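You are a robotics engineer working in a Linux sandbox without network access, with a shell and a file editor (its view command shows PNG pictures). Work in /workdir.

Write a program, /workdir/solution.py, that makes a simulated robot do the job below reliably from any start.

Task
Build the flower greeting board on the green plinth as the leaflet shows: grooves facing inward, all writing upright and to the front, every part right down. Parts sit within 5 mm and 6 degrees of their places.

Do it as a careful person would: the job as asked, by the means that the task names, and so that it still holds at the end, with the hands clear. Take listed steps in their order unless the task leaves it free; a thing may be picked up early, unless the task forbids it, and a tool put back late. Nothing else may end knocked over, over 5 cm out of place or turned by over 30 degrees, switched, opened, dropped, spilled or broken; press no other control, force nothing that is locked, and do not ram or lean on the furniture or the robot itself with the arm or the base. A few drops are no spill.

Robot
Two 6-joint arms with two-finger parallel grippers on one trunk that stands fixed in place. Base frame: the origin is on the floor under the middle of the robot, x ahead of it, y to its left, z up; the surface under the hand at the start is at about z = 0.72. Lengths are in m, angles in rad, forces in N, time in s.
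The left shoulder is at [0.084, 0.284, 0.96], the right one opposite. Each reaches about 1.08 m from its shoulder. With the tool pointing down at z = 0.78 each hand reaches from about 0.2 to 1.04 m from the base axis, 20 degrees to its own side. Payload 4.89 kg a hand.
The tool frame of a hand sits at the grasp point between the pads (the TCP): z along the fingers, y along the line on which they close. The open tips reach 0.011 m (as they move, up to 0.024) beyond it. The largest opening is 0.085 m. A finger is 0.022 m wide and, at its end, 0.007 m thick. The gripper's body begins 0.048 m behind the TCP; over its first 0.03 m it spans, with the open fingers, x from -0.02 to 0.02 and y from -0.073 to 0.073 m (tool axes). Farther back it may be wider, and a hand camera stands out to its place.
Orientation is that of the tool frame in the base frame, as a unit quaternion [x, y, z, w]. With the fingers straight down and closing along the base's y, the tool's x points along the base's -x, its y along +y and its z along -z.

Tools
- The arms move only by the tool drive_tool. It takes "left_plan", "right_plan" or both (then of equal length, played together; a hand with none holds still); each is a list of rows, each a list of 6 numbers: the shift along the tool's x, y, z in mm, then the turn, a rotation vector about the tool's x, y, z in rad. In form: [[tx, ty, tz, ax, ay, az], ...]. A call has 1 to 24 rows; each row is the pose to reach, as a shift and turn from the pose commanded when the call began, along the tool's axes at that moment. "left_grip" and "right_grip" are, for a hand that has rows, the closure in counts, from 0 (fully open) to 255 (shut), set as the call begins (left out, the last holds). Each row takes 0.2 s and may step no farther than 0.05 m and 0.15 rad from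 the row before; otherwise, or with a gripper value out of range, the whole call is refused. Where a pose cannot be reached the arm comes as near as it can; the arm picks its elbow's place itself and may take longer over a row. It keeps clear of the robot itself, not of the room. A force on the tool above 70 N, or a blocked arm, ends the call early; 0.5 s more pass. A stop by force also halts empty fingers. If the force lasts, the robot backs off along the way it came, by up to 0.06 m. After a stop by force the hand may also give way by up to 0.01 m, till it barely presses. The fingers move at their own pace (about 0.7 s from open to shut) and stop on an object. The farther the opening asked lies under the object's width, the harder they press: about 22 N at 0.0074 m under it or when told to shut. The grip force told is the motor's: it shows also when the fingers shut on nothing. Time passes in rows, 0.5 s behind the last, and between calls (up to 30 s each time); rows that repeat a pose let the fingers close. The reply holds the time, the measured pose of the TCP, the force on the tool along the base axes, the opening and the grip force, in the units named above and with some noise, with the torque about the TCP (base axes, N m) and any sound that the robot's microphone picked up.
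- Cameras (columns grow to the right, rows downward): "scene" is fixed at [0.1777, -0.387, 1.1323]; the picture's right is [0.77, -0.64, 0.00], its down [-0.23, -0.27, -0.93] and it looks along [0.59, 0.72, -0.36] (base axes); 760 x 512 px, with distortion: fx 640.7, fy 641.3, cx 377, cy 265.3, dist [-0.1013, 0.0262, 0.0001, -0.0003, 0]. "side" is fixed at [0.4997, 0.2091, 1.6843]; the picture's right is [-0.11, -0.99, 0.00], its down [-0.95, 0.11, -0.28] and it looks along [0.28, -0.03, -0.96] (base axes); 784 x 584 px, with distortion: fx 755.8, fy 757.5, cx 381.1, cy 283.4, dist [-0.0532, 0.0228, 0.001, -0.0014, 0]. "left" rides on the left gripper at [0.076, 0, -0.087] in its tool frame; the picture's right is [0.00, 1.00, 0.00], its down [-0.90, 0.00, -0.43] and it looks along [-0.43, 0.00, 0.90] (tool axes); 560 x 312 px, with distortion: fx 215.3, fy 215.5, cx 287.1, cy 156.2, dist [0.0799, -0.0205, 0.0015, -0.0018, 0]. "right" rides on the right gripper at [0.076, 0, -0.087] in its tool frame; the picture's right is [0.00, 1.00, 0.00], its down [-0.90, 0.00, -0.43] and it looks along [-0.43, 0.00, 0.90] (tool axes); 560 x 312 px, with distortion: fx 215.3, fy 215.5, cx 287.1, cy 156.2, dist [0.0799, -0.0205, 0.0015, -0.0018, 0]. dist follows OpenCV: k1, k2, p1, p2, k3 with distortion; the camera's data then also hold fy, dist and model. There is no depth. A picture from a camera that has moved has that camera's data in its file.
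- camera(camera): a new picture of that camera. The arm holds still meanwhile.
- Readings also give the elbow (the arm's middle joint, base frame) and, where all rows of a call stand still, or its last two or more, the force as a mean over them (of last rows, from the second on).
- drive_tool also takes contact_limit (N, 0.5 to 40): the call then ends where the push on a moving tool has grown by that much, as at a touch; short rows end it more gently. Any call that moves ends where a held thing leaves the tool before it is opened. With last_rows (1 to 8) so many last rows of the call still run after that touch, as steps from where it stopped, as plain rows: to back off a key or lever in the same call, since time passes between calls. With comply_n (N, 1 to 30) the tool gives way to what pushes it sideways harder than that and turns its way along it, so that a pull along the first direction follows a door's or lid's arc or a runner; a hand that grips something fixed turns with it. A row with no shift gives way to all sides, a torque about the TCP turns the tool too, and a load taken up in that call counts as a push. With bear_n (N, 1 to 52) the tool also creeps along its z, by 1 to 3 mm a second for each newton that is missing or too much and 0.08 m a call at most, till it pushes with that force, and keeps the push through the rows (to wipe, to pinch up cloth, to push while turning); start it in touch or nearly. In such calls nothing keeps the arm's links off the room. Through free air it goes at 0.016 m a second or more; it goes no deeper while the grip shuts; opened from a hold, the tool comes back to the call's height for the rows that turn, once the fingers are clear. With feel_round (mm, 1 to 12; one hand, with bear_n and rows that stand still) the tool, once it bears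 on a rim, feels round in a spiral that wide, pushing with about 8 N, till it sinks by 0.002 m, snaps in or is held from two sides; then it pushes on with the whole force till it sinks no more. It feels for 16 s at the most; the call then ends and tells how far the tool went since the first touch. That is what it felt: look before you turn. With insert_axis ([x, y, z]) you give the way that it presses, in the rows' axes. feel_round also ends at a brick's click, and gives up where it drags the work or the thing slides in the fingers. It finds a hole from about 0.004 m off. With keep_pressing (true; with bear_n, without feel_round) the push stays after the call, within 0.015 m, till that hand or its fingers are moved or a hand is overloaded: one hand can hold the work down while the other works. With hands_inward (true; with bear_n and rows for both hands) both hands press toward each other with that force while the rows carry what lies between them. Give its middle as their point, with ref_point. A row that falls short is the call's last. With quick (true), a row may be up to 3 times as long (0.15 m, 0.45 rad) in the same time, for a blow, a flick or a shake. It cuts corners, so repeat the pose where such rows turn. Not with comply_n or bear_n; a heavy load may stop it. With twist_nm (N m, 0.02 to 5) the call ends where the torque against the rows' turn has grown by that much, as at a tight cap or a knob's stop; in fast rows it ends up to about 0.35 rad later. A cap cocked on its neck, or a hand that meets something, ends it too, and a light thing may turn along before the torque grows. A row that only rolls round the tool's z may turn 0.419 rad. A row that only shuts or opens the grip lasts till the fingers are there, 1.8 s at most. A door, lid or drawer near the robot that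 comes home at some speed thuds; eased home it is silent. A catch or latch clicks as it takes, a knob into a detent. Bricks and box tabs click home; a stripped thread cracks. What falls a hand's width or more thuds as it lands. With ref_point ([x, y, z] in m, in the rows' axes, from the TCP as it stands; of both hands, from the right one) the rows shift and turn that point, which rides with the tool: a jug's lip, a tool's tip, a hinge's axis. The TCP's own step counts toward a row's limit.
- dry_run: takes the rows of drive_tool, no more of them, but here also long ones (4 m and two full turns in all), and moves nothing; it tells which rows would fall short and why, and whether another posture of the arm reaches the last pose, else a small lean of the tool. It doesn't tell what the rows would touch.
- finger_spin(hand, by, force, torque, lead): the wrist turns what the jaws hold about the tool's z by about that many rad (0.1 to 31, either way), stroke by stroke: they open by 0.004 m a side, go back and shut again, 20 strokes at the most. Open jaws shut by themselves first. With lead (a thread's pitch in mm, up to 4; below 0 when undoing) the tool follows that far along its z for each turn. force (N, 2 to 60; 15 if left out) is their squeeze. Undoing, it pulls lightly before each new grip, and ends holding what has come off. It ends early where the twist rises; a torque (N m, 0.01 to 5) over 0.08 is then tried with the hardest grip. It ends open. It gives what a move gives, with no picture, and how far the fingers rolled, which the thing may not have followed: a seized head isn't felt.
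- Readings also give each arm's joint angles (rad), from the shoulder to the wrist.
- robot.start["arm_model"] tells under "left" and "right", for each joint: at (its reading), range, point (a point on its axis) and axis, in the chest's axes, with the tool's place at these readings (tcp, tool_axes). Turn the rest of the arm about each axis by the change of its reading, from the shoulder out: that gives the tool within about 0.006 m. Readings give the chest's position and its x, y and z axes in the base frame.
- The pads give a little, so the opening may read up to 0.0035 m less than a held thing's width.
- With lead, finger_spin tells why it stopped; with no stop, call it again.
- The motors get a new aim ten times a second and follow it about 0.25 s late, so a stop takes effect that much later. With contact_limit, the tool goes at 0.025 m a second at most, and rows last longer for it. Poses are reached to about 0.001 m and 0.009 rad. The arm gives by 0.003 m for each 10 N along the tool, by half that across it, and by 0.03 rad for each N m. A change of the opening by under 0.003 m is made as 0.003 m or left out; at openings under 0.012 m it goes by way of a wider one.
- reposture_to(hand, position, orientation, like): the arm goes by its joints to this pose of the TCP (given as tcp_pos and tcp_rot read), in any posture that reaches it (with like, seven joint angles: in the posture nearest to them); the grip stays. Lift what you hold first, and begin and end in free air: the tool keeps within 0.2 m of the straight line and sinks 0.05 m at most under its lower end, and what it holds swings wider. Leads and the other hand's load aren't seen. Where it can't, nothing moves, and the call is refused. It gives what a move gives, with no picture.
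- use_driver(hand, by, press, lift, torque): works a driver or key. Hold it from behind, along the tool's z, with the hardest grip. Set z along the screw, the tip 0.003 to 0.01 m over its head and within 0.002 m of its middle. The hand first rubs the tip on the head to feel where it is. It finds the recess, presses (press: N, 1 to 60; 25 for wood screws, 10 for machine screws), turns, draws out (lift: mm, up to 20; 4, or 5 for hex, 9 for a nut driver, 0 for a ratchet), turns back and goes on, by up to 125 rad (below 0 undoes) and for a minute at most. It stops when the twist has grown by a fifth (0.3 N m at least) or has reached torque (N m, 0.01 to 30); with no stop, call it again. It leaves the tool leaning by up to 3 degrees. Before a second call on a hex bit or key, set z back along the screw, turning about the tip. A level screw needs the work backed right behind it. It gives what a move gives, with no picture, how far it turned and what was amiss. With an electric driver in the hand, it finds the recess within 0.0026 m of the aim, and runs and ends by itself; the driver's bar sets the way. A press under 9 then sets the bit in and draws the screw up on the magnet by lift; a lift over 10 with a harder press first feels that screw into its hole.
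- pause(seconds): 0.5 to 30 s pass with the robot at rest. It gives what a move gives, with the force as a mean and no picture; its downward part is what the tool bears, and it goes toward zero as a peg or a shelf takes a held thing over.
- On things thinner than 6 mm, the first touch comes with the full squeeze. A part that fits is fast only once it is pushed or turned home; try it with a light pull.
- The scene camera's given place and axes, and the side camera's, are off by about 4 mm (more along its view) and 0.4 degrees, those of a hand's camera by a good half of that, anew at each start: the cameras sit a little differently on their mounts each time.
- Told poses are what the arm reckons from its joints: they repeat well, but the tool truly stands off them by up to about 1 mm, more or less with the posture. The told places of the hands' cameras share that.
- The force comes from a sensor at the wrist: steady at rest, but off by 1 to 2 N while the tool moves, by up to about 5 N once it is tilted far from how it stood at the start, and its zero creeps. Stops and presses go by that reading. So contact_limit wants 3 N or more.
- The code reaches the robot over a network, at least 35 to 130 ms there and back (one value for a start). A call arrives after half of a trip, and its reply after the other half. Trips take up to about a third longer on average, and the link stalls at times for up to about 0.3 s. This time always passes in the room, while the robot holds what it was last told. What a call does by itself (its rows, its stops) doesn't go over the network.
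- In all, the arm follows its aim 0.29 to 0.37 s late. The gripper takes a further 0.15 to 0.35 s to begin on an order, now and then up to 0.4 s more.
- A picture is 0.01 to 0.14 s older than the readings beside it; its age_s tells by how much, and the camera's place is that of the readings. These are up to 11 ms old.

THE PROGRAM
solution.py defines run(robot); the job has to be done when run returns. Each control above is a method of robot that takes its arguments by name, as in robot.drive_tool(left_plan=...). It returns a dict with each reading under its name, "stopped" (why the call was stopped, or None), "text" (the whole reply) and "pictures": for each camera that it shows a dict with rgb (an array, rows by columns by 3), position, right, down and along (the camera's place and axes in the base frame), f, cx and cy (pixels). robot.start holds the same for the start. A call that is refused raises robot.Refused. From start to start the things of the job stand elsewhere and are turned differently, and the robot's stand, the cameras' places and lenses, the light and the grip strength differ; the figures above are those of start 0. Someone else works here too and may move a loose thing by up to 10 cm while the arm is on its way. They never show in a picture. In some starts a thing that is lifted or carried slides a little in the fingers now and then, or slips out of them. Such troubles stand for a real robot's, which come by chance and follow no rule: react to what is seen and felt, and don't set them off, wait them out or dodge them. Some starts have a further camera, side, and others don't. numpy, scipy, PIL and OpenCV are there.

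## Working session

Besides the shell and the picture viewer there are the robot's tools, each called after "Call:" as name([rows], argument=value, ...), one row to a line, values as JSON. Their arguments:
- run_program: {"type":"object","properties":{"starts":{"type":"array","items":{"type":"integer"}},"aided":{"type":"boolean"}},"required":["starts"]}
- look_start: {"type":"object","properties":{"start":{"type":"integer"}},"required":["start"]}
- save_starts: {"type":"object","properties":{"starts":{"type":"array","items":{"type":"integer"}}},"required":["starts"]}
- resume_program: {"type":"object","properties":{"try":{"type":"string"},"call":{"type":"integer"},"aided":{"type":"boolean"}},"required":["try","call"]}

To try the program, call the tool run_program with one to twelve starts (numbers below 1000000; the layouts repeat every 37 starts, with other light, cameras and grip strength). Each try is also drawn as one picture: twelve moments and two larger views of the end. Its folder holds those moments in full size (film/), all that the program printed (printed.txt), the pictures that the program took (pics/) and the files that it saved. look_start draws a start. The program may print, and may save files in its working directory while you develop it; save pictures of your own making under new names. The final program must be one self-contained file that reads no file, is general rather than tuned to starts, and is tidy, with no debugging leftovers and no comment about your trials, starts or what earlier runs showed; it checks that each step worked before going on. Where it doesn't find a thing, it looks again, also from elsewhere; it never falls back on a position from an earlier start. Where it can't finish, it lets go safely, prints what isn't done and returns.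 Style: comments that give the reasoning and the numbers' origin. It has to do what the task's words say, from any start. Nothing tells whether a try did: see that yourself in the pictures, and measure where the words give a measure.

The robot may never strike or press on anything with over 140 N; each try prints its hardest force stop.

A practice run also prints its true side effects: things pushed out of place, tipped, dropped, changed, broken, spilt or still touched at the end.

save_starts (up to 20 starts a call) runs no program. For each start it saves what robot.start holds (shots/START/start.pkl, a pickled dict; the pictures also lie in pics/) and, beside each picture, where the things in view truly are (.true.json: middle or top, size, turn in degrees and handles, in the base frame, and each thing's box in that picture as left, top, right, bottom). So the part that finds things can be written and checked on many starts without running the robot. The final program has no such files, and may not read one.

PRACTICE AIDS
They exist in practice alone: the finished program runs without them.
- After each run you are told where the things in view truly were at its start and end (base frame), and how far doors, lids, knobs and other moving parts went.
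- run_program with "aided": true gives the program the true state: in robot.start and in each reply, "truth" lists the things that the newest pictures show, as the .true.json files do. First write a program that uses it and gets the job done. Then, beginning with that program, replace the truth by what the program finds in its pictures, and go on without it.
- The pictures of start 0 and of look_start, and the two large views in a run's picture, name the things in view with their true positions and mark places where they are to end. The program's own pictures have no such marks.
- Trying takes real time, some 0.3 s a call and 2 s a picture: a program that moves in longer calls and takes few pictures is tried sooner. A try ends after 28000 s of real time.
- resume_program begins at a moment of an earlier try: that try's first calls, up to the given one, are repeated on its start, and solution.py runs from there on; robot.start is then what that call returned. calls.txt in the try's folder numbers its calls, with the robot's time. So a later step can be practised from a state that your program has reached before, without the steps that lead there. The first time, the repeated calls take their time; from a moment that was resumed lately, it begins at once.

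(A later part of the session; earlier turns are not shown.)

```bash
cd /workdir/dev; cat src/50_fit.py; sed -n 60,173p src/80_grasp.py
```

```text
# ---------------------------------------------------------------------------- finding and measuring

class Outline:
    """The edge points of a thing that one view shows, each with the picture's edges found across it."""

    STEP = 0.5  # pixels between samples

    def __init__(self, thing, view, blockers, reach):
        self.thing, self.view = thing, view
        rows, eye = thing.shape.edges, view.frame[:3, 3]
        own_eye = apply(inverse(thing.frame), eye)
        sight = unit(own_eye - rows[:, :3])
        facing = np.stack([np.sum(sight * rows[:, 6:9], 1), np.sum(sight * rows[:, 9:12], 1)], 1)
        bend = np.sum(rows[:, 6:9] * rows[:, 9:12], 1)
        outer = (facing > 0).sum(1) == 1
        crease = (facing.min(1) > 0.15) & (bend < 0.3) & (rows[:, 12] == 0)
        keep = (outer | crease) & view.locate(apply(thing.frame, rows[:, :3]))[2]
        for solid in thing.shape.solids:
            keep[keep] = ~solid.hides(own_eye, rows[keep, :3])
        keep[keep] = ~blockers.hide(eye, apply(thing.frame, rows[keep, :3]))
        rows, facing, self.outer = rows[keep], facing[keep], outer[keep]
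        self.points, self.lengths = rows[:, :3], np.linalg.norm(rows[:, 3:6], axis=1)

        def shown(points):
            return view.project(apply(thing.frame, points))[0]

        self.pixels = shown(self.points)
        along = shown(self.points + rows[:, 3:6]) - self.pixels
        across = unit(along[:, ::-1] * (1, -1))
        outward = shown(self.points + 0.001 * (rows[:, 6:9] + rows[:, 9:12])) - self.pixels
        self.across = across * np.where(np.sum(across * outward, 1) < 0, -1, 1)[:, None]
        self.rough = rows[:, 12] * view.focal[0] / np.linalg.norm(own_eye - self.points, axis=1)
        # Points closer together than 3 pixels repeat each other; a crease is less sure than an outline.
        self.worth = np.minimum(np.linalg.norm(along, axis=1) / 3, 1) * np.where(self.outer, 1, 0.5)
        self.offsets, self.strengths = self.find_edges(rows[:, 13:16].astype(int), reach)

    def find_edges(self, colours, reach):
        """Along each line across the outline: where the colour changes fastest, and how well that fits
        an edge with the thing's colour on its inner side only."""
        steps = np.arange(-reach - 2, reach + 2.01, self.STEP)
        column, row = np.moveaxis(self.pixels[:, None] + steps[:, None] * self.across[:, None], -1, 0)

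        def along_lines(image, channel):
            return ndimage.map_coordinates(image, [row, column, channel + 0 * row], float, order=1, mode="nearest")

        rgb = np.stack([along_lines(self.view.rgb, channel) for channel in range(3)], -1)
        own = np.max([along_lines(self.view.colours, colour[:, None]) for colour in colours.T], axis=0) / 255
        change = np.linalg.norm(rgb[:, 4:-2] - rgb[:, 2:-4], axis=-1)
        before, here, after = change[:, :-2], change[:, 1:-1], change[:, 2:]
        peak = (here > before) & (here >= after)
        offsets = steps[4:-4] + self.STEP * peak * (after - before) / (2 * (2 * here - before - after) + 1e-9)
        inner, outer = np.maximum(own[:, :-8], own[:, 2:-6]), own[:, 8:]
        fitting = np.where(self.outer[:, None], inner * (1 - 0.7 * outer), np.maximum(inner, outer))
        contrast = here / (rgb[:, 4:-4].mean(-1) + 0.15)
        return offsets, peak * fitting * ramp(contrast, 0.05, 0.3)

    def misses(self, window):
        """How many pixels each point lies short of the edges near it, and how surely there is one."""
        moved = np.sum((self.view.project(apply(self.thing.frame, self.points))[0] - self.pixels) * self.across, 1)
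        gaps = self.offsets - moved[:, None]
        weights = self.strengths * np.exp(-0.5 * (gaps / np.hypot(window, self.rough)[:, None]) ** 2)
        total = weights.sum(1) + 1e-9
        return (weights * gaps).sum(1) / total, np.minimum(total, 1)

    def tally(self):
        """How much of the outline is found and how much is due; then the same, more strictly, for the ends
        of a thing that lies level, which alone tell whether it has been shifted lengthways."""
        frame, length = self.thing.frame, self.thing.shape.size.argmax()
        sure, due = self.misses(0.9)[1], self.worth * self.outer
        ends = due * ramp(abs(unit(self.leverage(frame)[:, :3])[:, length]) - abs(frame[2, length]), 0.5, 0.8)
        return due @ ramp(sure, 0.05, 0.3), due.sum(), ends @ ramp(sure, 0.25, 0.45), ends.sum()

    def leverage(self, frame):
        """Pixels across the outline for each part of a step of the thing, told in this frame's axes."""
        world, eye = apply(self.thing.frame, self.points), self.view.frame
        seen = apply(inverse(eye), world)
        pull = self.across * self.view.focal / seen[:, 2:]
        pull = np.c_[pull, -np.sum(pull * seen[:, :2], 1) / seen[:, 2]] @ eye[:3, :3].T @ frame[:3, :3]
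        return np.c_[pull, np.cross(apply(inverse(frame), world), pull)]


# Each picture's pose has its own error: the told poses are up to 1 mm off, with the arm's posture.
POSTURE_SPREAD = np.array([0.0005] * 3 + [0.0015] * 3)


def fit(beliefs, views, blockers, reach=6, calibrate=False):
    """Moves things till their edges lie on the pictures' edges (Gauss-Newton, with a narrowing window).

    A belief is (thing, pivot, spread): the thing may be off by about that step of the pivot frame. The
    cameras' errors are solved along, so that things seen together are placed rightly to each other;
    with `calibrate` they are kept.
    """
    things, cameras = [b[0] for b in beliefs], list(dict.fromkeys(v.camera for v in views))
    members = things + cameras + views
    slot = {member: slice(6 * i, 6 * i + 6) for i, member in enumerate(members)}
    prior = block_diag(*[np.diag(np.asarray(b[2], float) ** -2) for b in beliefs],
                       *[c.information for c in cameras],
                       *[np.diag((POSTURE_SPREAD * (1 if v.camera.name in HANDS else 0.3)) ** -2) for v in views])
    state, errors = np.zeros(len(prior)), [c.error for c in cameras]
    pivots = {thing: (pivot, inverse(pivot) @ thing.frame) for thing, pivot, _ in beliefs}
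    for windows in (np.geomspace(reach / 2, 1.2, 6), (1.5, 1.1, 0.9, 0.8, 0.8)):
        outlines = [Outline(thing, view, sum((t.boxes for t in things if t is not thing), blockers),
                            round(2 * windows[0] + 1)) for thing in things for view in views]
        for window in windows:
            normal, right = prior.copy(), -prior @ state
            for line in outlines:
                miss, sure = line.misses(window)
                weight = sure * line.worth * (line.outer | (window < 1.3)) / (window ** 2 + 4 * line.rough ** 2)
                by_eye = -line.leverage(line.view.frame)
                rates = np.c_[line.leverage(line.thing.frame @ inverse(pivots[line.thing][1])), by_eye, by_eye]
                at = np.r_[slot[line.thing], slot[line.view.camera], slot[line.view]]
                normal[np.ix_(at, at)] += rates.T @ (weight[:, None] * rates)
                right[at] += rates.T @ (weight * miss)
            state += np.linalg.solve(normal, right)
            for thing, (pivot, rest) in pivots.items():
                thing.frame = nudged(pivot, state[slot[thing]]) @ rest
            for camera, error in zip(cameras, errors):
                camera.error = error + state[slot[camera]]
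            for view in views:
                view.error = state[slot[view]]
    for thing in things:
        thing.shown = {line.view.name: line.tally() for line in outlines if line.thing is thing}
    for camera, error in zip(cameras, errors):
        if calibrate:
            camera.information = np.linalg.inv(np.linalg.inv(normal)[slot[camera], slot[camera]])
        else:
            camera.error = error
    for view in views:
        view.error = np.zeros(6)


PLAIN = 0.025  # grain and shading make a plain face's brightness vary by less than this share
CHANCE = 0.22  # a plain face correlates with marks by up to 0.1, the marked one by 0.4 to 0.9


def brightness(view, points):
    """As a logarithm, so that a pattern has the same depth in light and in shade."""
    column, row = np.moveaxis(view.project(points)[0], -1, 0)
    return np.log(ndimage.map_coordinates(view.rgb[..., 1], [row, column], order=1, mode="nearest") + 0.05)


def squareness(view, frame, marks, blockers):
    """How squarely the view shows each of these marks, 0 for not at all."""
    points, normals, eye = apply(frame, marks[..., :3]), marks[..., 3:6] @ frame[:3, :3].T, view.frame[:3, 3]
    hidden = blockers.hide(eye, (points + 0.002 * normals).reshape(-1, 3)).reshape(marks.shape[:2])
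    return ramp(np.sum(normals * unit(eye - points), axis=-1), 0.3, 0.7) * (view.locate(points)[2] & ~hidden)


def contrast(values, weights):
    """Each mark's value against those next to it in its row, which leaves out light and shade."""
    total, count = (ndimage.gaussian_filter1d(each, 4, mode="constant") for each in (values * weights, 1.0 * weights))
    return values - total / (count + 1e-9)


def side_scores(thing, views, blockers):
    """How well the views bear out the marks of each of the thing's likenesses, and the frames at which they do.
    Marks that are seen count by their correlation with the picture, less what chance gives: so a hidden
    face wins if the others are seen to be plain."""
    marks, slides, frames = thing.shape.marks, thing.shape.slides, thing.frame @ thing.shape.likeness
    scores = np.tile(-3 * np.linalg.norm(slides, axis=1), (len(frames), 1))  # a slide has to earn its keep
    for (frame, score), view in itertools.product(zip(frames, scores), views):
        weights = squareness(view, frame, marks, blockers)
        if np.mean(weights > 0) > 0.25:
            seen = contrast(brightness(view, apply(frame, marks[..., :3] + slides[:, None, None])), weights)
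            expected = contrast(marks[..., 6], weights)
            shared, own, found = (np.sum(weights * each, (-1, -2)) / weights.sum()
                                  for each in (seen * expected, expected ** 2, seen ** 2))
            score += weights.mean() * (shared / np.sqrt(own * (found + PLAIN ** 2) + 1e-12) - CHANCE)
    return scores.max(1), frames @ [pose(slide) for slide in slides[scores.argmax(1)]]


def learn_print(thing, views, blockers):
    """Notes the print on an upright part's front as its marks, to know it again should the part fall.
    Returns whether a view shows print there."""
    shape, step = thing.shape, thing.shape.size[2] / 40
    # The grid is laid about the middle, so that it falls on itself when turned.
    across, up = shape.size[::2] / 2 // step - 4
    marks = np.array([[(step * i, -shape.size[1] / 2, shape.middle[2] + step * k, *-Y)
                       for i in np.arange(-across, across + 1)] for k in np.arange(-up, up + 1)])
    view = max(views, key=lambda view: squareness(view, thing.frame, marks, blockers).sum())
    shown = (squareness(view, thing.frame, marks, blockers) > 0) & (marks[..., 2] > shape.stand.highest + 2 * step)
    pattern = ndimage.gaussian_filter(shown * contrast(brightness(view, apply(thing.frame, marks[..., :3])), shown), 0.6)
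    if shown.mean() < 0.4 or pattern[shown].std() < PLAIN:
        return False
    # Borders and centred lines look much the same upside down. What differs then is made to count more.
    pattern += 0.5 * (pattern - pattern[::-1, ::-1]) * shown * shown[::-1, ::-1]
    shape.marks, thing.sides_known = np.dstack([marks, pattern]), True
    # Letters match only where they fall on each other. So they also tell a shift that the outline
    # does not: that of a long part whose ends are hidden.
    reach = 20 if shape.length > 0.1 else 2
    shape.slides = step * np.array([(i, 0, k) for i in range(-reach, reach + 1) for k in range(-2, 3)])
    return True
                tight[left] += 0.25 * ramp(gaps, 0.015, 0)
                left[left] = good & (gaps > 0)
        costs[left] = tight[left] + np.arccos(-tools[left][:, 2, 2].clip(-1, 1)) ** 2
    return costs


def lift_for(part, room):
    """How far a part has to rise till it is clear of what it stands in."""
    lifts = np.arange(0.025, 0.2, 0.005)
    gaps = part.shape.boxes.gaps(np.array([shifted(part.frame, up * Z) for up in lifts]), room.furnishings(part))
    return lifts[np.argmax(gaps > MARGIN)] if np.any(gaps > MARGIN) else 0.05


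def grasps_beside(giving, spared, shape, wishes, random):
    """The most wished grasps whose way in keeps clear of the giver's hand, and which leave the spared room
    free (both as boxes in the part's frame), as (tool poses in that frame, widths, costs)."""
    tools, widths, _ = grasps_of(shape)
    tools, widths = (shape.symmetry[:, None] @ tools).reshape(-1, 4, 4), np.tile(widths, len(shape.symmetry))
    costs = np.tile(wishes, len(shape.symmetry))
    order, kept = np.argsort(costs + 0.3 * random.random(len(costs))), np.zeros(0, int)
    for batch in np.array_split(order, 1 + len(order) // 200):
        for width, back, opened in itertools.product(set(widths[batch]), (0, BACK_OFF / 2, BACK_OFF), (0, 1)):
            among = batch[(widths[batch] == width) & np.isfinite(costs[batch])]
            gaps = hand_boxes(opening_for(width) if opened else width).gaps(drawn_back(tools[among], back),
                                                                             giving if back else giving + spared)
            costs[among] += np.where(gaps > 0.002, 0.5 * ramp(gaps, 0.015, 0), np.inf)
        kept = np.r_[kept, batch[np.isfinite(costs[batch])]]
        if len(kept) >= 40:
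            break
    return tools[kept], widths[kept], costs[kept]


def meetings(rig, giver, hold, gap, part, wishes, spared):
    """Where a part that the giver holds like this can be passed on, the best first, as (its frame, the
    taker's grasp, the width). `wishes` tells what each grasp would cost the taker."""
    taker, random, count = rig.other(giver), rig.random, 20000
    giving = (hand_boxes(gap) + hand_boxes(opening_for(gap))).at(inverse(hold))
    tools, widths, costs = grasps_beside(giving, spared, part.shape, wishes, random)
    if not len(tools):
        return
    # Half of the tries have the part about upright, where the taker's camera can see its faces best.
    chosen, frames = np.arange(count) % len(tools), np.tile(np.eye(4), (count, 1, 1))
    leans = np.c_[random.normal(0, 1, (count, 2)) * random.choice((0.35, 1.6), (count, 1)), np.zeros(count)]
    frames[:, :3, :3] = (Rotation.from_rotvec(np.outer(random.uniform(-np.pi, np.pi, count), Z))
                         * Rotation.from_rotvec(leans)).as_matrix()
    frames[:, :3, 3] = random.uniform((0.3, -0.5, BENCH_Z + 0.06), (0.85, 0.5, BENCH_Z + 0.33), (count, 3))
    costs = costs[chosen] + 1 - frames[:, 2, 2] + carrying_toll(rig.room, part.shape, frames)
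    if giver.held and part.sides_known:  # staying where it is saves a move
        frames[:len(tools)], costs[:len(tools)] = part.frame, costs[:len(tools)] - 5
    gives, takes = frames @ inverse(hold), frames @ tools[chosen]
    good = np.all([arm.linkage.solve(drawn_back(poses, back))[0] for arm, poses in ((giver, gives), (taker, takes))
                   for back in (0, BACK_OFF)], axis=0)
    obstacles = rig.room.obstacles(part)
    good[good] = giver.free(gives[good], hand_boxes(gap) + part.shape.boxes.at(hold), obstacles, 0.02)
    for i in sorted(np.flatnonzero(good), key=costs.__getitem__)[:150]:
        width, around = widths[chosen[i]], obstacles + giver.links(gives[i]).grown(0.02) + giver.column
        if (taker.free(np.array([takes[i], drawn_back(takes[i])]), hand_boxes(opening_for(width)), around).all()
                and giver.free(drawn_back(gives[i:i + 1]), hand_boxes(FULL_GAP), obstacles)[0]):
            yield frames[i], tools[chosen[i]], width


def toppled(shape, frame, supports):
    """Where a part ends up that is left at this frame: if it leans, but on nothing, it falls flat."""
    thin = frame[:3, np.argmin(100 * shape.size - abs(frame[2, :3]))]  # of two like axes, the steeper
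    thin = thin * np.copysign(1, thin[2])
    if shape is POSY or abs(frame[2, :3]).max() > 0.99:
        return frame
    axes = turn(unit(np.cross(thin, Z)), np.arccos(thin[2])) @ frame[:3, :3]
    flat = pose(np.r_[apply(frame, shape.middle)[:2], BENCH_Z + shape.size.min() / 2] - axes @ shape.middle, axes)
    return flat if shape.boxes.gaps(flat[None], supports)[0] > 0 else frame


def slides(part, lever, way, obstacles, bench):
    """The frames of a part that is pushed this way, 10 mm farther each, for as long as it is free to follow.
    If the push is aimed at an end, by this lever from its middle, it also swings about the other end."""
    rate, frames = np.cross(lever, way)[2] / (0.43 * part.shape.length ** 2), []  # 0.43: 0.45 times 0.95
    for by in np.arange(0, 0.155 if abs(rate) < 0.1 else 0.065, 0.01):
        aim = part.middle + lever
        frames.append(pose(aim + by * way, turn(Z, rate * by)) @ pose(-aim) @ part.frame)
    frames = np.array(frames)
    gaps = part.shape.boxes.gaps(frames, obstacles)
    inset = (inverse(bench) @ frames @ np.r_[part.shape.middle, 1])[:, :2].min(1)
    return frames[np.logical_and.accumulate((gaps > min(gaps[0], 0) - 0.002) & (inset >= min(inset[0] - 0.01, 0.05)))]


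def pushes(rig, part):
    """Ways to slide a part with the shut fingers, as (its frame afterwards, the arm, the tool's first and last
    pose). They aim at its middle, so that it hardly turns, or at an end. Posies give way to it."""
    room, random, shut = rig.room, rig.random, hand_boxes(0)
    firm = room.furnishings(part, *(thing for thing in room.things if thing.shape is POSY)) + room.clutter
    lengthways, obstacles = part.frame[:3, part.shape.size.argmax()] * (1, 1, 0), room.obstacles(part)
    foot = np.r_[part.middle[:2], apply(part.frame, part.shape.corners)[:, 2].min() + 0.005]
    for end, heading in itertools.product((0,) if part.shape is POSY else (0, 0.45, -0.45), range(24)):
        way = turn(Z, np.arctan2(lengthways[1], lengthways[0]) + heading * np.pi / 12) @ X
        lever, reaches = end * part.shape.length * lengthways, []
        frames = slides(part, lever, way, firm, room.bench)
        if len(frames) < 3 or lever @ way > 0.001:  # pushing outward, the fingers would slip off the end
            continue
        shifts = np.array([pose(0.01 * i * way) for i in range(len(frames))])
        for lean in np.linspace(0, 0.9, 50):
            axes = pointing_down(random.uniform(-np.pi, np.pi)) @ turn(turn(Z, random.uniform(-np.pi, np.pi)) @ X, lean)
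            starts = np.array([drawn_back(pose(foot + lever - back * way, axes), tip_reach(0) + 0.01 * lean)
                               for back in np.arange(0, 0.15, 0.003)])
            start = starts[np.argmax(shut.gaps(starts, part.boxes) > 0.004)]
            for arm in rig.arms:  # it must be free to come down, and to rise from wherever it stops
                if arm.free(start[None], shut, obstacles, 0.001)[0]:
                    free = np.all([arm.free(shifts @ shifted(start, up * Z), shut, obstacles, 0.001)
                                   for up in (0, BACK_OFF / 2, BACK_OFF)], axis=0)
                    reaches.append((np.cumprod(free).sum(), arm, start))
            if reaches and reaches[-1][0] == len(frames):
                break
        count, arm, start = max(reaches, key=lambda reach: reach[0], default=(0, None, None))
        for i in range(count - 1, 1, -3):
            yield toppled(part.shape, frames[i], firm), arm, start, shifts[i] @ start
```

```bash
cd /workdir/dev; export PYTHONPATH=.:$PYTHONPATH; ls ../runs | tail -9; cat snap.py; grep -n "" ../runs/039_start154/debug.txt | sed -n 1,140p | cut -c1-200 | grep -v "^.*go " | sed -n 40,120p
```

```text
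037_start150
037_start151
037_start152
037_start153
038_start153
039_start154
039_start155
039_start156
039_start157
"""Run(name).at(call,what) -> job,args : the program's state at a moment of a try"""
import io
from data import *
np.set_printoptions(suppress=True,linewidth=170,precision=2)
class Run:
    def __init__(s,name):
        s.dir=glob.glob(f'/workdir/runs/{name}*')[0] if '_' in name else glob.glob(f'/workdir/runs/{name}_*')[0]
        s.L=pickle.load(open(s.dir+'/log.pkl','rb')); s.snaps,s.views,s.start=pickle.load(open(s.dir+'/snaps.pkl','rb'))
    def list(s,what=None): return [(c,n) for c,n,_ in s.snaps if what in(None,n)]
    def truth(s,v): return s.L[s.views[v.src][1]].get('truth',[]) if s.views[v.src][1]>=0 else []
    def at(s,call,what):
        blob=[b for c,n,b in s.snaps if n==what and c<=call][-1]; made={}; run=s
        class U(pickle.Unpickler):
            def persistent_load(u,pid):
                k,x=pid
                if k=='class': return getattr(S,x)
                if k=='shape': return [v for v in vars(S).values() if isinstance(v,S.Shape) and v.name==x][0]
                if k=='robot': return None
                if x not in made: made[x]=object.__new__(LazyView); made[x].src=x
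                return made[x]
        job,args,marks=U(io.BytesIO(blob)).load()
        for v in vars(S).values():
            if isinstance(v,S.Shape): v.marks,v.slides=marks[v.name] if isinstance(marks[v.name],tuple) else (v.marks,v.slides)
        if not hasattr(job.room,'blocks'):
            r=job.room; r.blocks=S.Boxes()
            if r.stands:
                t=list(r.stands)[0]; keep=r.stands[t]; r.stand_of=lambda t:keep; r.note_stand(t); del r.stand_of
        if not hasattr(job,'failed_grasps'): job.failed_grasps=[]
        for a in job.rig.arms: a.linkage=S.Linkage(s.start['arm_model'][a.name],s.start['chest position'])
        for v in made.values(): v.__dict__['_mk']=(s,job.rig.cameras); v.camera=job.rig.cameras[s.views[v.src][0]]
        return job,args
class LazyView(S.View):
    def __getattr__(v,a):
        if a.startswith('_') or '_mk' not in v.__dict__: raise AttributeError(a)
        run,cams=v.__dict__.pop('_mk'); name,i,f,h,gain,*nm=run.views[v.src]
        pic=run.start['pictures'][name] if i<0 else run.L[i]['pictures'][name]; cam=cams[name]; keep=cam.gain,cam.wood_pixels,cam.error
        cam.gain,cam.wood_pixels=gain,1e9; cam.rays=getattr(cam,'rays',None); S.View.__init__(v,cam,pic,S.Boxes(f,h)); cam.gain,cam.wood_pixels,_=keep
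        if nm: v.name=nm[0]
        v.call=0 if i<0 else run.L[i]['call']
        return getattr(v,a)
def show(ims,cols=None,width=1500):
    rows=[]; cur=[]
    for im in ims:
        if im.size==0: continue
        if cur and sum(i.shape[1]+4 for i in cur)+im.shape[1]>width: rows.append(strip(cur)); cur=[]
        cur.append(im)
    rows.append(strip(cur)); w=max(r.shape[1] for r in rows)
    cv2.imwrite('/workdir/v.png',np.vstack([cv2.copyMakeBorder(r,0,4,0,w-r.shape[1],0) for r in rows]))
40: 166  346s  gauge 0.86 le41/43 ri73/77 e0/0 slid [-1 -1 -0 0 1 -0] err[0.4 -0.9 1.0] yaw -0.8 tilt 0.2/0 | pl 0.88 e46/48
41: 174  359s  sits right post True 0.88 le48/49 ri81/83 e0/0 [-0.4 0.3 0.2 4.4 0.9 -15.2] [-0.00 -0.13 -0.16 -0.00][-0 0]
42: 174  359s DONE right post err[0.9 -1.8 0.7] yaw -1.0 tilt 0.3/0 cpu 89
43: 174  359s STEP red panel
44: 182  378s  posts ['[-100.7 20.6]', '[100.3 20.4]'] ['err[-0.0 -1.7 0.5] y', 'err[1.1 -1.9 0.5] ya'] pl 0.91
45: 192  405s  recognise red panel True 0.90 le66/76 le96/96 le72/73 e24/40 err[0.4 -1.7 0.4] yaw -0.2 tilt 0.3/0
46: 194  408s  found red panel True 4 err[0.6 -1.7 0.7] yaw -0.2 tilt 0.3/0
47: 201  424s  closed left gap 4.8 tcp [26 0 57] z [0.38 0.00 -0.92] look 6 le72/73 le72/72 sc27/29 le67/67 e35/56 err[1.2 -1.8 0.7] yaw 0.0 tilt 0.2/0
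48: 208  434s  gauge 0.83 le22/23 ri90/98 e6/21 slid [3 -1 -3 0 -60 2] err[0.5 -1.2 0.2] yaw 0.1 tilt 3.6/4 | pl 0.83 e17/21
49: 212  436s  gauge 0.80 le22/23 ri85/97 e9/24 slid [0 -0 0 0 1 -0] err[0.7 -1.3 0.3] yaw 0.6 tilt 0.2/0 | pl 0.84 e16/21
50: 221  457s  sits red panel True 0.83 le64/64 sc11/12 ri28/30 e0/0 [-0.2 1.1 -0.6 0.1 -10.2 -4.4] [0.65 -0.00 0.11 -0.00][-0 0]
51: 221  457s DONE red panel err[1.1 -2.0 -0.6] yaw -0.3 tilt 0.6/0 cpu 100
52: 221  457s STEP blue panel
53: 229  476s  posts ['[-100.2 20.8]', '[100.7 20.7]'] ['err[-0.2 -1.6 0.5] y', 'err[-0.0 -1.8 0.5] y'] pl 0.89
54: 236  493s  recognise blue panel True 0.86 le41/45 le70/73 le50/53 e30/34 err[0.4 -1.8 0.3] yaw -0.1 tilt 0.3/0
55: 238  501s  found blue panel True 4 err[0.4 -1.8 0.4] yaw -0.1 tilt 0.4/0
56: 244  512s  closed left gap 4.8 tcp [-0 0 58] z [0.00 0.00 -1.00] look 3 le50/53 le67/71 sc24/30 le86/87 e38/49 err[0.4 -1.8 0.4] yaw -0.0 tilt 0.2/0
57: 246  522s   INJECTED drop blue panel [404 638 972]
58: 246  522s  ! drive the blue panel slipped out of the left hand
59: 247  525s STEP blue panel
60: 254  538s  posts ['[-100.2 21.0]', '[100.7 20.5]'] ['err[-0.2 -1.7 0.5] y', 'err[0.1 -1.8 0.5] ya'] pl 0.58
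61: 267  563s  recognise blue panel True 0.86 le108/111 le105/130 le85/89 e50/57 err[1.9 -2.3 -0.9] yaw -179.8 tilt 84.3/96
62: 267  563s   sides blue panel [-0.00 -0.21 -0.00 -0.27][0 -0]
63: 267  563s  found blue panel False 3 err[1.9 -2.3 -0.9] yaw -179.8 tilt 84.3/96
64: 274  580s  closed left gap 66.0 tcp [2 16 33] z [-0.13 -0.99 0.00] look 111/129 le91/96 sc33/36 le106/112 e66/77 err[1.0 -2.5 -1.2] yaw 179.9 tilt 84.4/96
65: 278  596s  ! drive the blue panel slipped out of the left hand
66: 278  596s STEP blue panel
67: 286  618s  posts ['[-100.2 20.8]', '[100.6 20.7]'] ['err[-0.3 -1.5 0.5] y', 'err[-0.1 -1.7 0.5] y'] pl 0.88
68: 299  642s  recognise blue panel True 0.92 ri105/113 ri119/120 le102/102 e37/42 err[0.3 -0.8 1.0] yaw -0.5 tilt 52.5/53
69: 299  642s   sides blue panel [-0.00 -0.09 -0.00 -0.12][0 0]
70: 301  650s   sides blue panel [-0.00 -0.18 -0.00 -0.20][0 0]
71: 301  650s  found blue panel False 4 err[-0.0 -1.0 1.4] yaw -0.5 tilt 52.5/53
72: 301  650s  ! NO PICK
73: 308  670s  recognise board True 0.81 le199/291 le249/279 le290/320 e181/214 at[454 646 810] tilt 0.1
74: 308  670s  found board True 3 at[454 646 810] tilt 0.1
75: 317  698s  recognise crown True 0.83 le181/200 le124/158 le173/200 e34/50 err[-0.1 -1.3 -1.4] yaw 179.6 tilt 0.2/0
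76: 317  698s  found crown True 3 err[-0.1 -1.3 -0.9] yaw 179.6 tilt 0.2/0
77: 324  718s  recognise posy True 0.74 le34/44 le45/55 le48/57 e24/53 err[-0.2 -1.4 -0.1] yaw -3.0 tilt 85.7/86
78: 324  718s  found posy True 3 err[-0.2 -1.4 -0.0] yaw -3.0 tilt 85.7/86
79: 332  738s  recognise posy True 0.83 le38/39 le44/48 le44/47 e0/0 err[0.3 -1.6 -0.5] yaw -41.4 tilt 0.5/0
80: 332  738s  found posy True 3 err[0.3 -1.6 -0.5] yaw -41.4 tilt 0.5/0
81: 339  757s  recognise name card True 0.55 le26/31 le21/32 le11/26 e3/17 err[-0.7 -0.2 -2.6] yaw -4.9 tilt 3.4/11
82: 354  798s  recognise name card True 0.63 le22/23 le11/26 le25/26 e10/11 err[-43.7 14.6 5.7] yaw 129.3 tilt 50.3/11
83: 359  809s  found name card True 5 err[-43.7 14.6 5.7] yaw -50.7 tilt 50.3/11
84: 359  809s  ! attempt no hand could take the blue panel where it was
85: 359  809s STEP blue panel
86: 366  823s  posts ['[-100.2 20.8]', '[100.8 20.7]'] ['err[-0.1 -1.4 0.5] y', 'err[-0.0 -1.8 0.5] y'] pl 0.89
87: 373  841s  recognise blue panel True 0.94 le105/107 le102/103 le110/110 e37/41 err[0.0 -1.1 0.9] yaw 179.8 tilt 127.3/53
88: 373  841s   sides blue panel [-0.00 -0.09 -0.00 -0.09][0 0]
89: 375  848s   sides blue panel [-0.00 -0.16 -0.00 -0.14][0 -0]
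90: 377  850s   sides blue panel [-0.00 -0.23 -0.00 -0.19][0 -0]
91: 377  850s  found blue panel False 5 err[-0.4 -1.0 1.3] yaw 179.6 tilt 127.3/53
92: 377  850s  ! NO PICK
93: 384  870s  recognise board True 0.82 le202/296 le263/275 le246/282 e143/160 at[455 646 810] tilt 0.0
94: 384  870s  found board True 3 at[455 646 810] tilt 0.0
95: 391  887s  recognise crown True 0.84 le119/146 le167/194 le169/188 e36/48 err[0.2 -1.5 -1.1] yaw 179.5 tilt 0.4/0
96: 391  887s  found crown True 3 err[0.2 -1.5 -0.8] yaw 179.5 tilt 0.4/0
97: 398  907s  recognise posy True 0.77 le37/43 le47/55 le54/63 e13/27 err[0.1 -1.1 0.1] yaw -2.5 tilt 84.7/86
98: 398  907s  found posy True 3 err[0.1 -1.1 0.1] yaw -2.5 tilt 84.7/86
99: 405  925s  recognise posy True 0.81 le42/47 le43/47 le44/47 e0/0 err[0.3 -1.5 -0.3] yaw -38.9 tilt 0.4/0
100: 405  925s  found posy True 3 err[0.3 -1.5 -0.3] yaw -38.9 tilt 0.4/0
101: 411  935s  recognise name card False 0.19 le15/35 le5/36 le3/34 e0/0 err[-62.6 14.4 7.0] yaw -167.8 tilt 90.0/11
102: 427  974s  recognise name card False 0.28 ri15/45 le16/53 le10/33 e0/35 err[-34.6 105.6 11.9] yaw 129.0 tilt 106.9/11
103: 434  991s  recognise name card False 0.28 le22/50 le0/24 le16/50 e0/4 err[-59.4 31.2 1.0] yaw 128.9 tilt 141.6/11
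104: 458 1032s  overview 12
105: 464 1051s  recognise name card True 0.56 le20/36 ri26/28 le19/36 e0/1 err[388.2 -202.1 -2.5] yaw 18.4 tilt 97.9/11
106: 470 1064s  recognise name card False 0.45 le16/50 le16/49 le40/45 e0/31 err[-32.2 120.4 7.0] yaw -51.7 tilt 126.6/11
107: 475 1075s  found name card True 5 err[388.7 -200.6 -2.5] yaw -164.8 tilt 82.1/11
108: 475 1075s  ! attempt no hand could take the blue panel where it was
109: 476 1079s STEP blue panel
110: 483 1096s  posts ['[-100.3 20.8]', '[100.5 20.5]'] ['err[0.1 -1.6 0.5] ya', 'err[0.2 -1.9 0.5] ya'] pl 0.89
111: 490 1113s  recognise blue panel True 0.94 le119/120 le114/115 le108/110 e45/52 err[-0.5 -1.0 0.7] yaw 179.7 tilt 127.3/53
112: 490 1113s   sides blue panel [-0.00 -0.12 -0.00 -0.11][0 -0]
113: 492 1117s   sides blue panel [-0.00 -0.21 -0.00 -0.16][0 0]
114: 492 1117s  found blue panel False 4 err[-0.6 -1.0 1.3] yaw 179.6 tilt 127.3/53
115: 492 1117s  ! NO PICK
116: 498 1132s  recognise board True 0.82 le254/274 le205/293 le249/274 e136/157 at[454 646 810] tilt 0.1
117: 498 1132s  found board True 3 at[454 646 810] tilt 0.1
118: 505 1150s  recognise crown True 0.81 le84/124 le179/197 le165/188 e24/38 err[0.0 -1.5 -1.3] yaw -0.4 tilt 0.1/0
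119: 505 1150s  found crown True 3 err[0.0 -1.5 -0.8] yaw -0.4 tilt 0.1/0
120: 513 1172s  recognise posy True 0.76 le37/43 le45/55 le53/63 e10/27 err[0.0 -0.9 0.1] yaw -2.5 tilt 84.8/86
```

```bash
cd /workdir/dev; sed -n 1,221p src/60_room.py
```

```text
# ---------------------------------------------------------------------------------------- the room

BENCH_DEPTH = 0.543
SIDE_WALL = 0.083  # the wall's distance from the bench's left end; the back wall stands at its edge


def bench_corner(views):
    """The frame at the bench's front left corner (x along it, y into it), from where wood shows."""
    cell = 0.005
    base = np.stack(np.meshgrid(np.arange(-0.2, 1.3, cell), np.arange(-1.1, 1.1, cell), [BENCH_Z]), -1)[:, :, 0]
    wood, seen = np.zeros((2, *base.shape[:2]))
    for view in views:
        row, column, shown = view.locate(base)
        lit = ramp(view.rgb[row, column, 1], 0.35, 0.55)  # the bench's edge and legs are darker
        wood += view.layer("wood")[row, column] * lit * shown
        seen += shown
    # Only at the bench's own height do most views agree on wood, and over more than thin streaks.
    points, bins = base[ndimage.binary_opening(wood > 0.6 * seen, np.ones((3, 3)))], np.arange(-2, 2, cell)

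    def edge(way):
        """The line across this way that has most wood in the 0.08 m behind it, and none before it."""
        before = np.r_[0, np.histogram(points @ way, bins)[0].cumsum()]
        worth = before[16:] - 3 * before[:-16]
        return worth.max(), bins[worth.argmax()]

    (area, front), heading = max((edge(turn(Z, heading)[:, 0]), heading)
                                 for heading in np.radians(np.arange(-70, 70, 0.5)))
    if area * cell ** 2 < 0.01:
        raise Trouble("the bench is not in sight")
    axes = turn(Z, heading - QUARTER)
    return pose(axes @ (np.percentile(points @ axes[:, 0], 0.3), front, BENCH_Z), axes)


class Room:
    """Everything that the arms must keep clear of."""

    def __init__(self, bench):
        self.bench, self.things, self.stands, self.blocks, self.clutter = bench, [], {}, Boxes(), Boxes()
        depth, wall = 1000 * BENCH_DEPTH, -1000 * SIDE_WALL
        self.top = Boxes.spanning([(0, 0, -700), (2500, depth, 0)]).at(bench)
        self.walls = Boxes.spanning([(wall - 300, -2000, -700), (wall, depth, 1500)],
                                    [(wall, depth, 0), (2500, depth + 300, 1500)]).at(bench)
        self.surveyed = 0.0  # how far along the bench all things are known

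    def furnishings(self, *but):
        """The boxes of what stands on the bench."""
        return sum((thing.boxes for thing in self.things if thing not in but), self.blocks)

    def obstacles(self, *but, doubt=0.0):
        """All but these things. Where things stand on the bench is known only within the doubt."""
        # Where nothing is known yet, things may stand as high as a leaflet.
        unknown = Boxes.spanning([(1000 * self.surveyed, 0, 0), (2500, 1000 * BENCH_DEPTH, 270)]).at(self.bench)
        return (self.furnishings(*but) + self.clutter).grown((doubt, doubt, 0)) + self.top + self.walls + TRUNK + unknown

    def stand_of(self, thing):
        """The block that a thing stands in, if it is upright at the height for that; blocks are square to the bench."""
        standing = thing.upright and thing.frame[2, 3] < BENCH_Z + 0.012
        return thing.shape.stand.at(pose(thing.frame[:3, 3], self.bench[:3, :3])) if standing else Boxes()

    def note_stand(self, thing):
        """Like parts stand side by side in one block, so the room between their shares of it is filled in."""
        self.stands[thing] = self.stand_of(thing)
        stands = [stand for stand in self.stands.values() if stand.highest]
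        self.blocks = sum((Boxes((one.frames + two.frames) / 2, one.halves)
                           for one, two in itertools.combinations_with_replacement(stands, 2)
                           if np.allclose(one.halves, two.halves) and abs(one.frames - two.frames).max() < 0.1), Boxes())

    def scatter(self, count=250000):
        """Random points over the bench as far as the arms reach, most of them low."""
        shares = np.random.default_rng(2).random((count, 3)) ** (1, 1, 2.5)
        return apply(self.bench, shares * (1.2, BENCH_DEPTH, 0.18) + (0, 0, 0.002))

    def note_clutter(self, views):
        """Boxes for other things: where two views show something unknown on the bench and none bare wood."""
        cell, heights = 0.012, np.arange(0.008, 0.2, 0.012)
        grid = np.stack(np.meshgrid(np.arange(0, 1.2, cell), np.arange(0, BENCH_DEPTH, cell), heights), -1)
        points, known = apply(self.bench, grid), self.furnishings().grown(0.008)
        apart_from_known = known.distance(points[:, :, 0]) > 0.02  # what is nearer is their shadow, or their error
        filled, bare = np.zeros(grid.shape[:3], int), np.zeros(grid.shape[:3], bool)
        for view in views:
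            other = ndimage.binary_opening(view.layer("wood") < 0.3, np.ones((2, 2)))
            on_bench = view.ranges(self.top.grown((-0.01, -0.01, 0))) < view.ranges(known + self.walls)
            row, column, shown = view.locate(points)
            # Widened by half a cell (4 pixels from the survey's height), so that thin things count.
            filled += shown & ndimage.binary_dilation(other & on_bench & (view.robot_ranges > 8), iterations=4)[row, column]
            bare |= shown & on_bench[row, column] & ~ndimage.binary_dilation(other, iterations=4)[row, column]
        standing = np.logical_and.accumulate(~bare, axis=2) & (filled >= 2) & apart_from_known[..., None]
        tops = ndimage.maximum_filter((standing * (heights + cell / 2)).max(2), 2)[1::2, 1::2]  # 2 x 2 to a box
        places = np.dstack([grid[1::2, 1::2, 0, :2] - cell / 2, tops / 2])[tops > 0]
        self.clutter = Boxes([pose(p) for p in places], [(cell, cell, p[2]) for p in places]).at(self.bench)

    def clear_away(self, thing):
        """Drops the clutter that has turned out to be this thing."""
        keep = thing.boxes.distance(self.clutter.frames[:, :3, 3]) > 0.02
        self.clutter = Boxes(self.clutter.frames[keep], self.clutter.halves[keep])


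class Search:
    """Looks for a shape by colour: that pose is best whose faces cover most of their own colours.

    `freedom` is 0 for a thing that stands upright, 1 for one at rest in any way, 2 for one that may lean.
    """

    def __init__(self, sought, views, room, freedom):
        self.shape, self.views, self.room, self.freedom = sought.shape, views, room, freedom
        self.colours, self.channel = np.unique(self.shape.patches[:, 7].astype(int), return_inverse=True)
        self.known, self.blockers = [thing for thing in room.things if thing is not sought], room.furnishings(sought)
        self.random = np.random.default_rng(1)
        self.ranges = [view.ranges(self.blockers) for view in views]
        self.evidence = [self.unexplained(view) for view in views]

    def unexplained(self, view):
        """Evidence for each of the shape's colours, -1 to 1; at most 0 where something known has it."""
        layers, bench = [], view.ranges(self.room.top)
        for name in (COLOURS[colour] for colour in self.colours):
            layer, alike = view.layer(name), sum((t.boxes for t in self.known if name in t.shape.colours), Boxes())
            if name in ("red", "blue") or self.shape is LEAFLET:  # fill in the print
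                layer = cv2.morphologyEx(layer, cv2.MORPH_CLOSE, np.ones((31, 31) if self.shape is LEAFLET else (7, 7)))
            if name in LEAFLET.colours:
                alike += self.room.walls + TRUNK
            layers.append(np.minimum(2 * layer - 1, view.ranges(alike.grown(0.004)) >= bench))
        return np.stack(layers, -1)

    def readings(self, points, layers):
        """For each view: the evidence (..., colour) at the points, 0 for those that it cannot see."""
        for view, evidence, ranges in zip(self.views, layers, self.ranges):
            row, column, shown = view.locate(points)
            shown &= np.linalg.norm(points - view.frame[:3, 3], axis=-1) < ranges[row, column] + 0.003
            yield view, evidence[row, column] * shown[..., None]

    def score(self, frames, strictness=1.0):
        """The area (summed over the views) that shows the right colour, less that which doesn't."""
        patches, axes = self.shape.patches, frames[:, :3, :3].swapaxes(1, 2)
        normals, total = patches[:, 3:6] @ axes, 0
        sunk = np.outer(frames[:, 2, 2] > 0.98, patches[:, 2] < self.shape.stand.highest)
        for view, values in self.readings(patches[:, :3] @ axes + frames[:, None, :3, 3], self.evidence):
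            values = values[:, np.arange(len(patches)), self.channel] * ~sunk
            facing = np.einsum("npi,ni->np", normals, unit(view.frame[:3, 3] - frames[:, :3, 3]))
            # Seen at a grazing angle, a face mirrors the bench; so it is not held against the pose.
            against = np.minimum(values, 0) * strictness * ramp(facing, 0.2, 0.6)
            total += (against + np.maximum(values, 0)) * np.maximum(facing, 0) @ patches[:, 6]
        return total

    def clouds(self, points):
        """Clusters of the points that the views agree to have one of the colours, the surest first."""
        widened = [ndimage.maximum_filter(evidence, (4, 4, 1)) for evidence in self.evidence]
        agreement = sum(np.minimum(values, 1.5 * values).max(-1) for _, values in self.readings(points, widened))
        points, weights = points[agreement > 1.2][:6000], agreement[agreement > 1.2][:6000] ** 3
        while len(points) > 2:
            seeds = points[self.random.choice(len(points), 300, p=weights / weights.sum())]
            near = np.linalg.norm(seeds[:, None] - points, axis=-1) < 0.55 * self.shape.length
            members = near[np.argmax(near @ weights)]
            yield points[members], weights[members] / weights[members].sum()
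            points, weights = points[~members], weights[~members]

    def guesses(self, points, weights, count=900):
        """Poses at rest that put some point of the shape on some point of the cloud."""
        frames = np.tile(np.eye(4), (count, 1, 1))
        spins = self.random.uniform(-1, 1, count) * (0.3 if self.shape is LEAFLET else np.pi)  # it faces the front
        frames[:, :3, :3] = (self.room.bench[:3, :3] @ Rotation.from_rotvec(np.outer(spins, Z)).as_matrix()
                             @ self.random.choice(self.shape.rests if self.freedom else [UPRIGHT], count))
        own = np.einsum("nij,nj->ni", frames[:, :3, :3], self.random.choice(self.shape.patches[:, :3], count))
        frames[:, :3, 3] = self.random.choice(points, count, p=weights) - own
        return frames

    def settle(self, frames):
        """Sets each pose on the bench, or on the block beneath its middle, whichever is nearer."""
        lowest = (self.shape.corners @ frames[:, 2, :3].T).min(0) + frames[:, 2, 3]
        level = (self.blockers.frames[:, 2, 2] > 0.98) & (self.freedom > 0)
        inside = (abs(self.blockers.local(frames[:, :3] @ np.r_[self.shape.middle, 1])) < self.blockers.halves)
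        tops = np.where(inside[..., :2].all(-1) & level, self.blockers.frames[:, 2, 3] + self.blockers.halves[:, 2], 0)
        in_stand = len(self.shape.stand.frames) * (frames[:, 2, 2] > 0.98)
        floors = np.c_[BENCH_Z + STAND_FLOOR * in_stand, tops]
        floor = floors[np.arange(len(frames)), abs(floors - lowest[:, None]).argmin(1)]
        frames[:, 2, 3] += np.maximum(BENCH_Z - lowest, 0) if self.freedom == 2 else floor - lowest
        return frames

    def climb(self, frames):
        """The best pose after rounds of keeping the best few and trying ever smaller changes of them."""
        axes = np.array([self.freedom == 2, self.freedom == 2, 1])
        for step, strictness in zip(np.geomspace(0.1 * self.shape.length, 0.001, 9), np.linspace(0.3, 1.5, 9)):
            best = frames[np.argsort(-self.score(self.settle(frames), strictness))[:12]]
            frames = np.repeat(best, 12, axis=0)
            changes = self.random.normal(0, step, (len(frames), 6)) * (self.random.random((len(frames), 6)) < 0.6)
            changes[::12] = 0
            swing = Rotation.from_rotvec(changes[:, 3:] * axes * 3 / self.shape.length).as_matrix()
            arm = frames[:, :3, :3] @ self.shape.middle
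            frames[:, :3, 3] += changes[:, :3] + arm - np.einsum("nij,nj->ni", swing, arm)
            frames[:, :3, :3] = swing @ frames[:, :3, :3]
        return best[0]

    def fitted(self, frame):
        thing = Thing(self.shape, frame)
        fit([resting(thing, self.freedom == 2)], self.views, self.blockers + self.room.stand_of(thing))
        return thing

    def candidates(self, points, count=6):
        """The fitted thing for each of the surest clouds among the points, the best outline first."""
        found = [self.fitted(self.climb(self.guesses(*cloud))) for cloud in itertools.islice(self.clouds(points), count)]
        solid = sum((t.boxes for t in self.known if t.shape is not PLINTH), self.room.walls)
        found = [thing for thing in found if solid.distance(apply(thing.frame, self.shape.patches[:, :3])).min() > -0.012]
        found.sort(key=lambda thing: -thing.match())
        if found and self.shape.length > 0.15:  # only its ends tell where a long thing is, so try it lengthways
            way = found[0].frame[:3, self.shape.size.argmax()] * (1, 1, 0)
            slid = [self.fitted(shifted(found[0].frame, by * way)) for by in (-0.02, -0.01, 0.01, 0.02)]
            found[0] = max(found[:1] + slid, key=Thing.match)
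        return found


def resting(thing, leaning=False):
    """The belief about a thing at rest: what stands may sway in its block, what lies on a face is level."""
    height, tilt = 0.0003, 0.001
    if thing.shape.steady:
        thing.frame = pose((*thing.frame[:2, 3], BENCH_Z), turn(Z, np.arctan2(thing.frame[1, 0], thing.frame[0, 0])))
    elif leaning:
        height, tilt = 0.01, 0.3
    elif thing.upright or thing.shape in (POSY, CROWN):
        height, tilt = 0.003, 0.03 if thing.upright else 0.2
    return thing, pose(thing.middle), (0.01, 0.01, height, tilt, tilt, 0.15)
```

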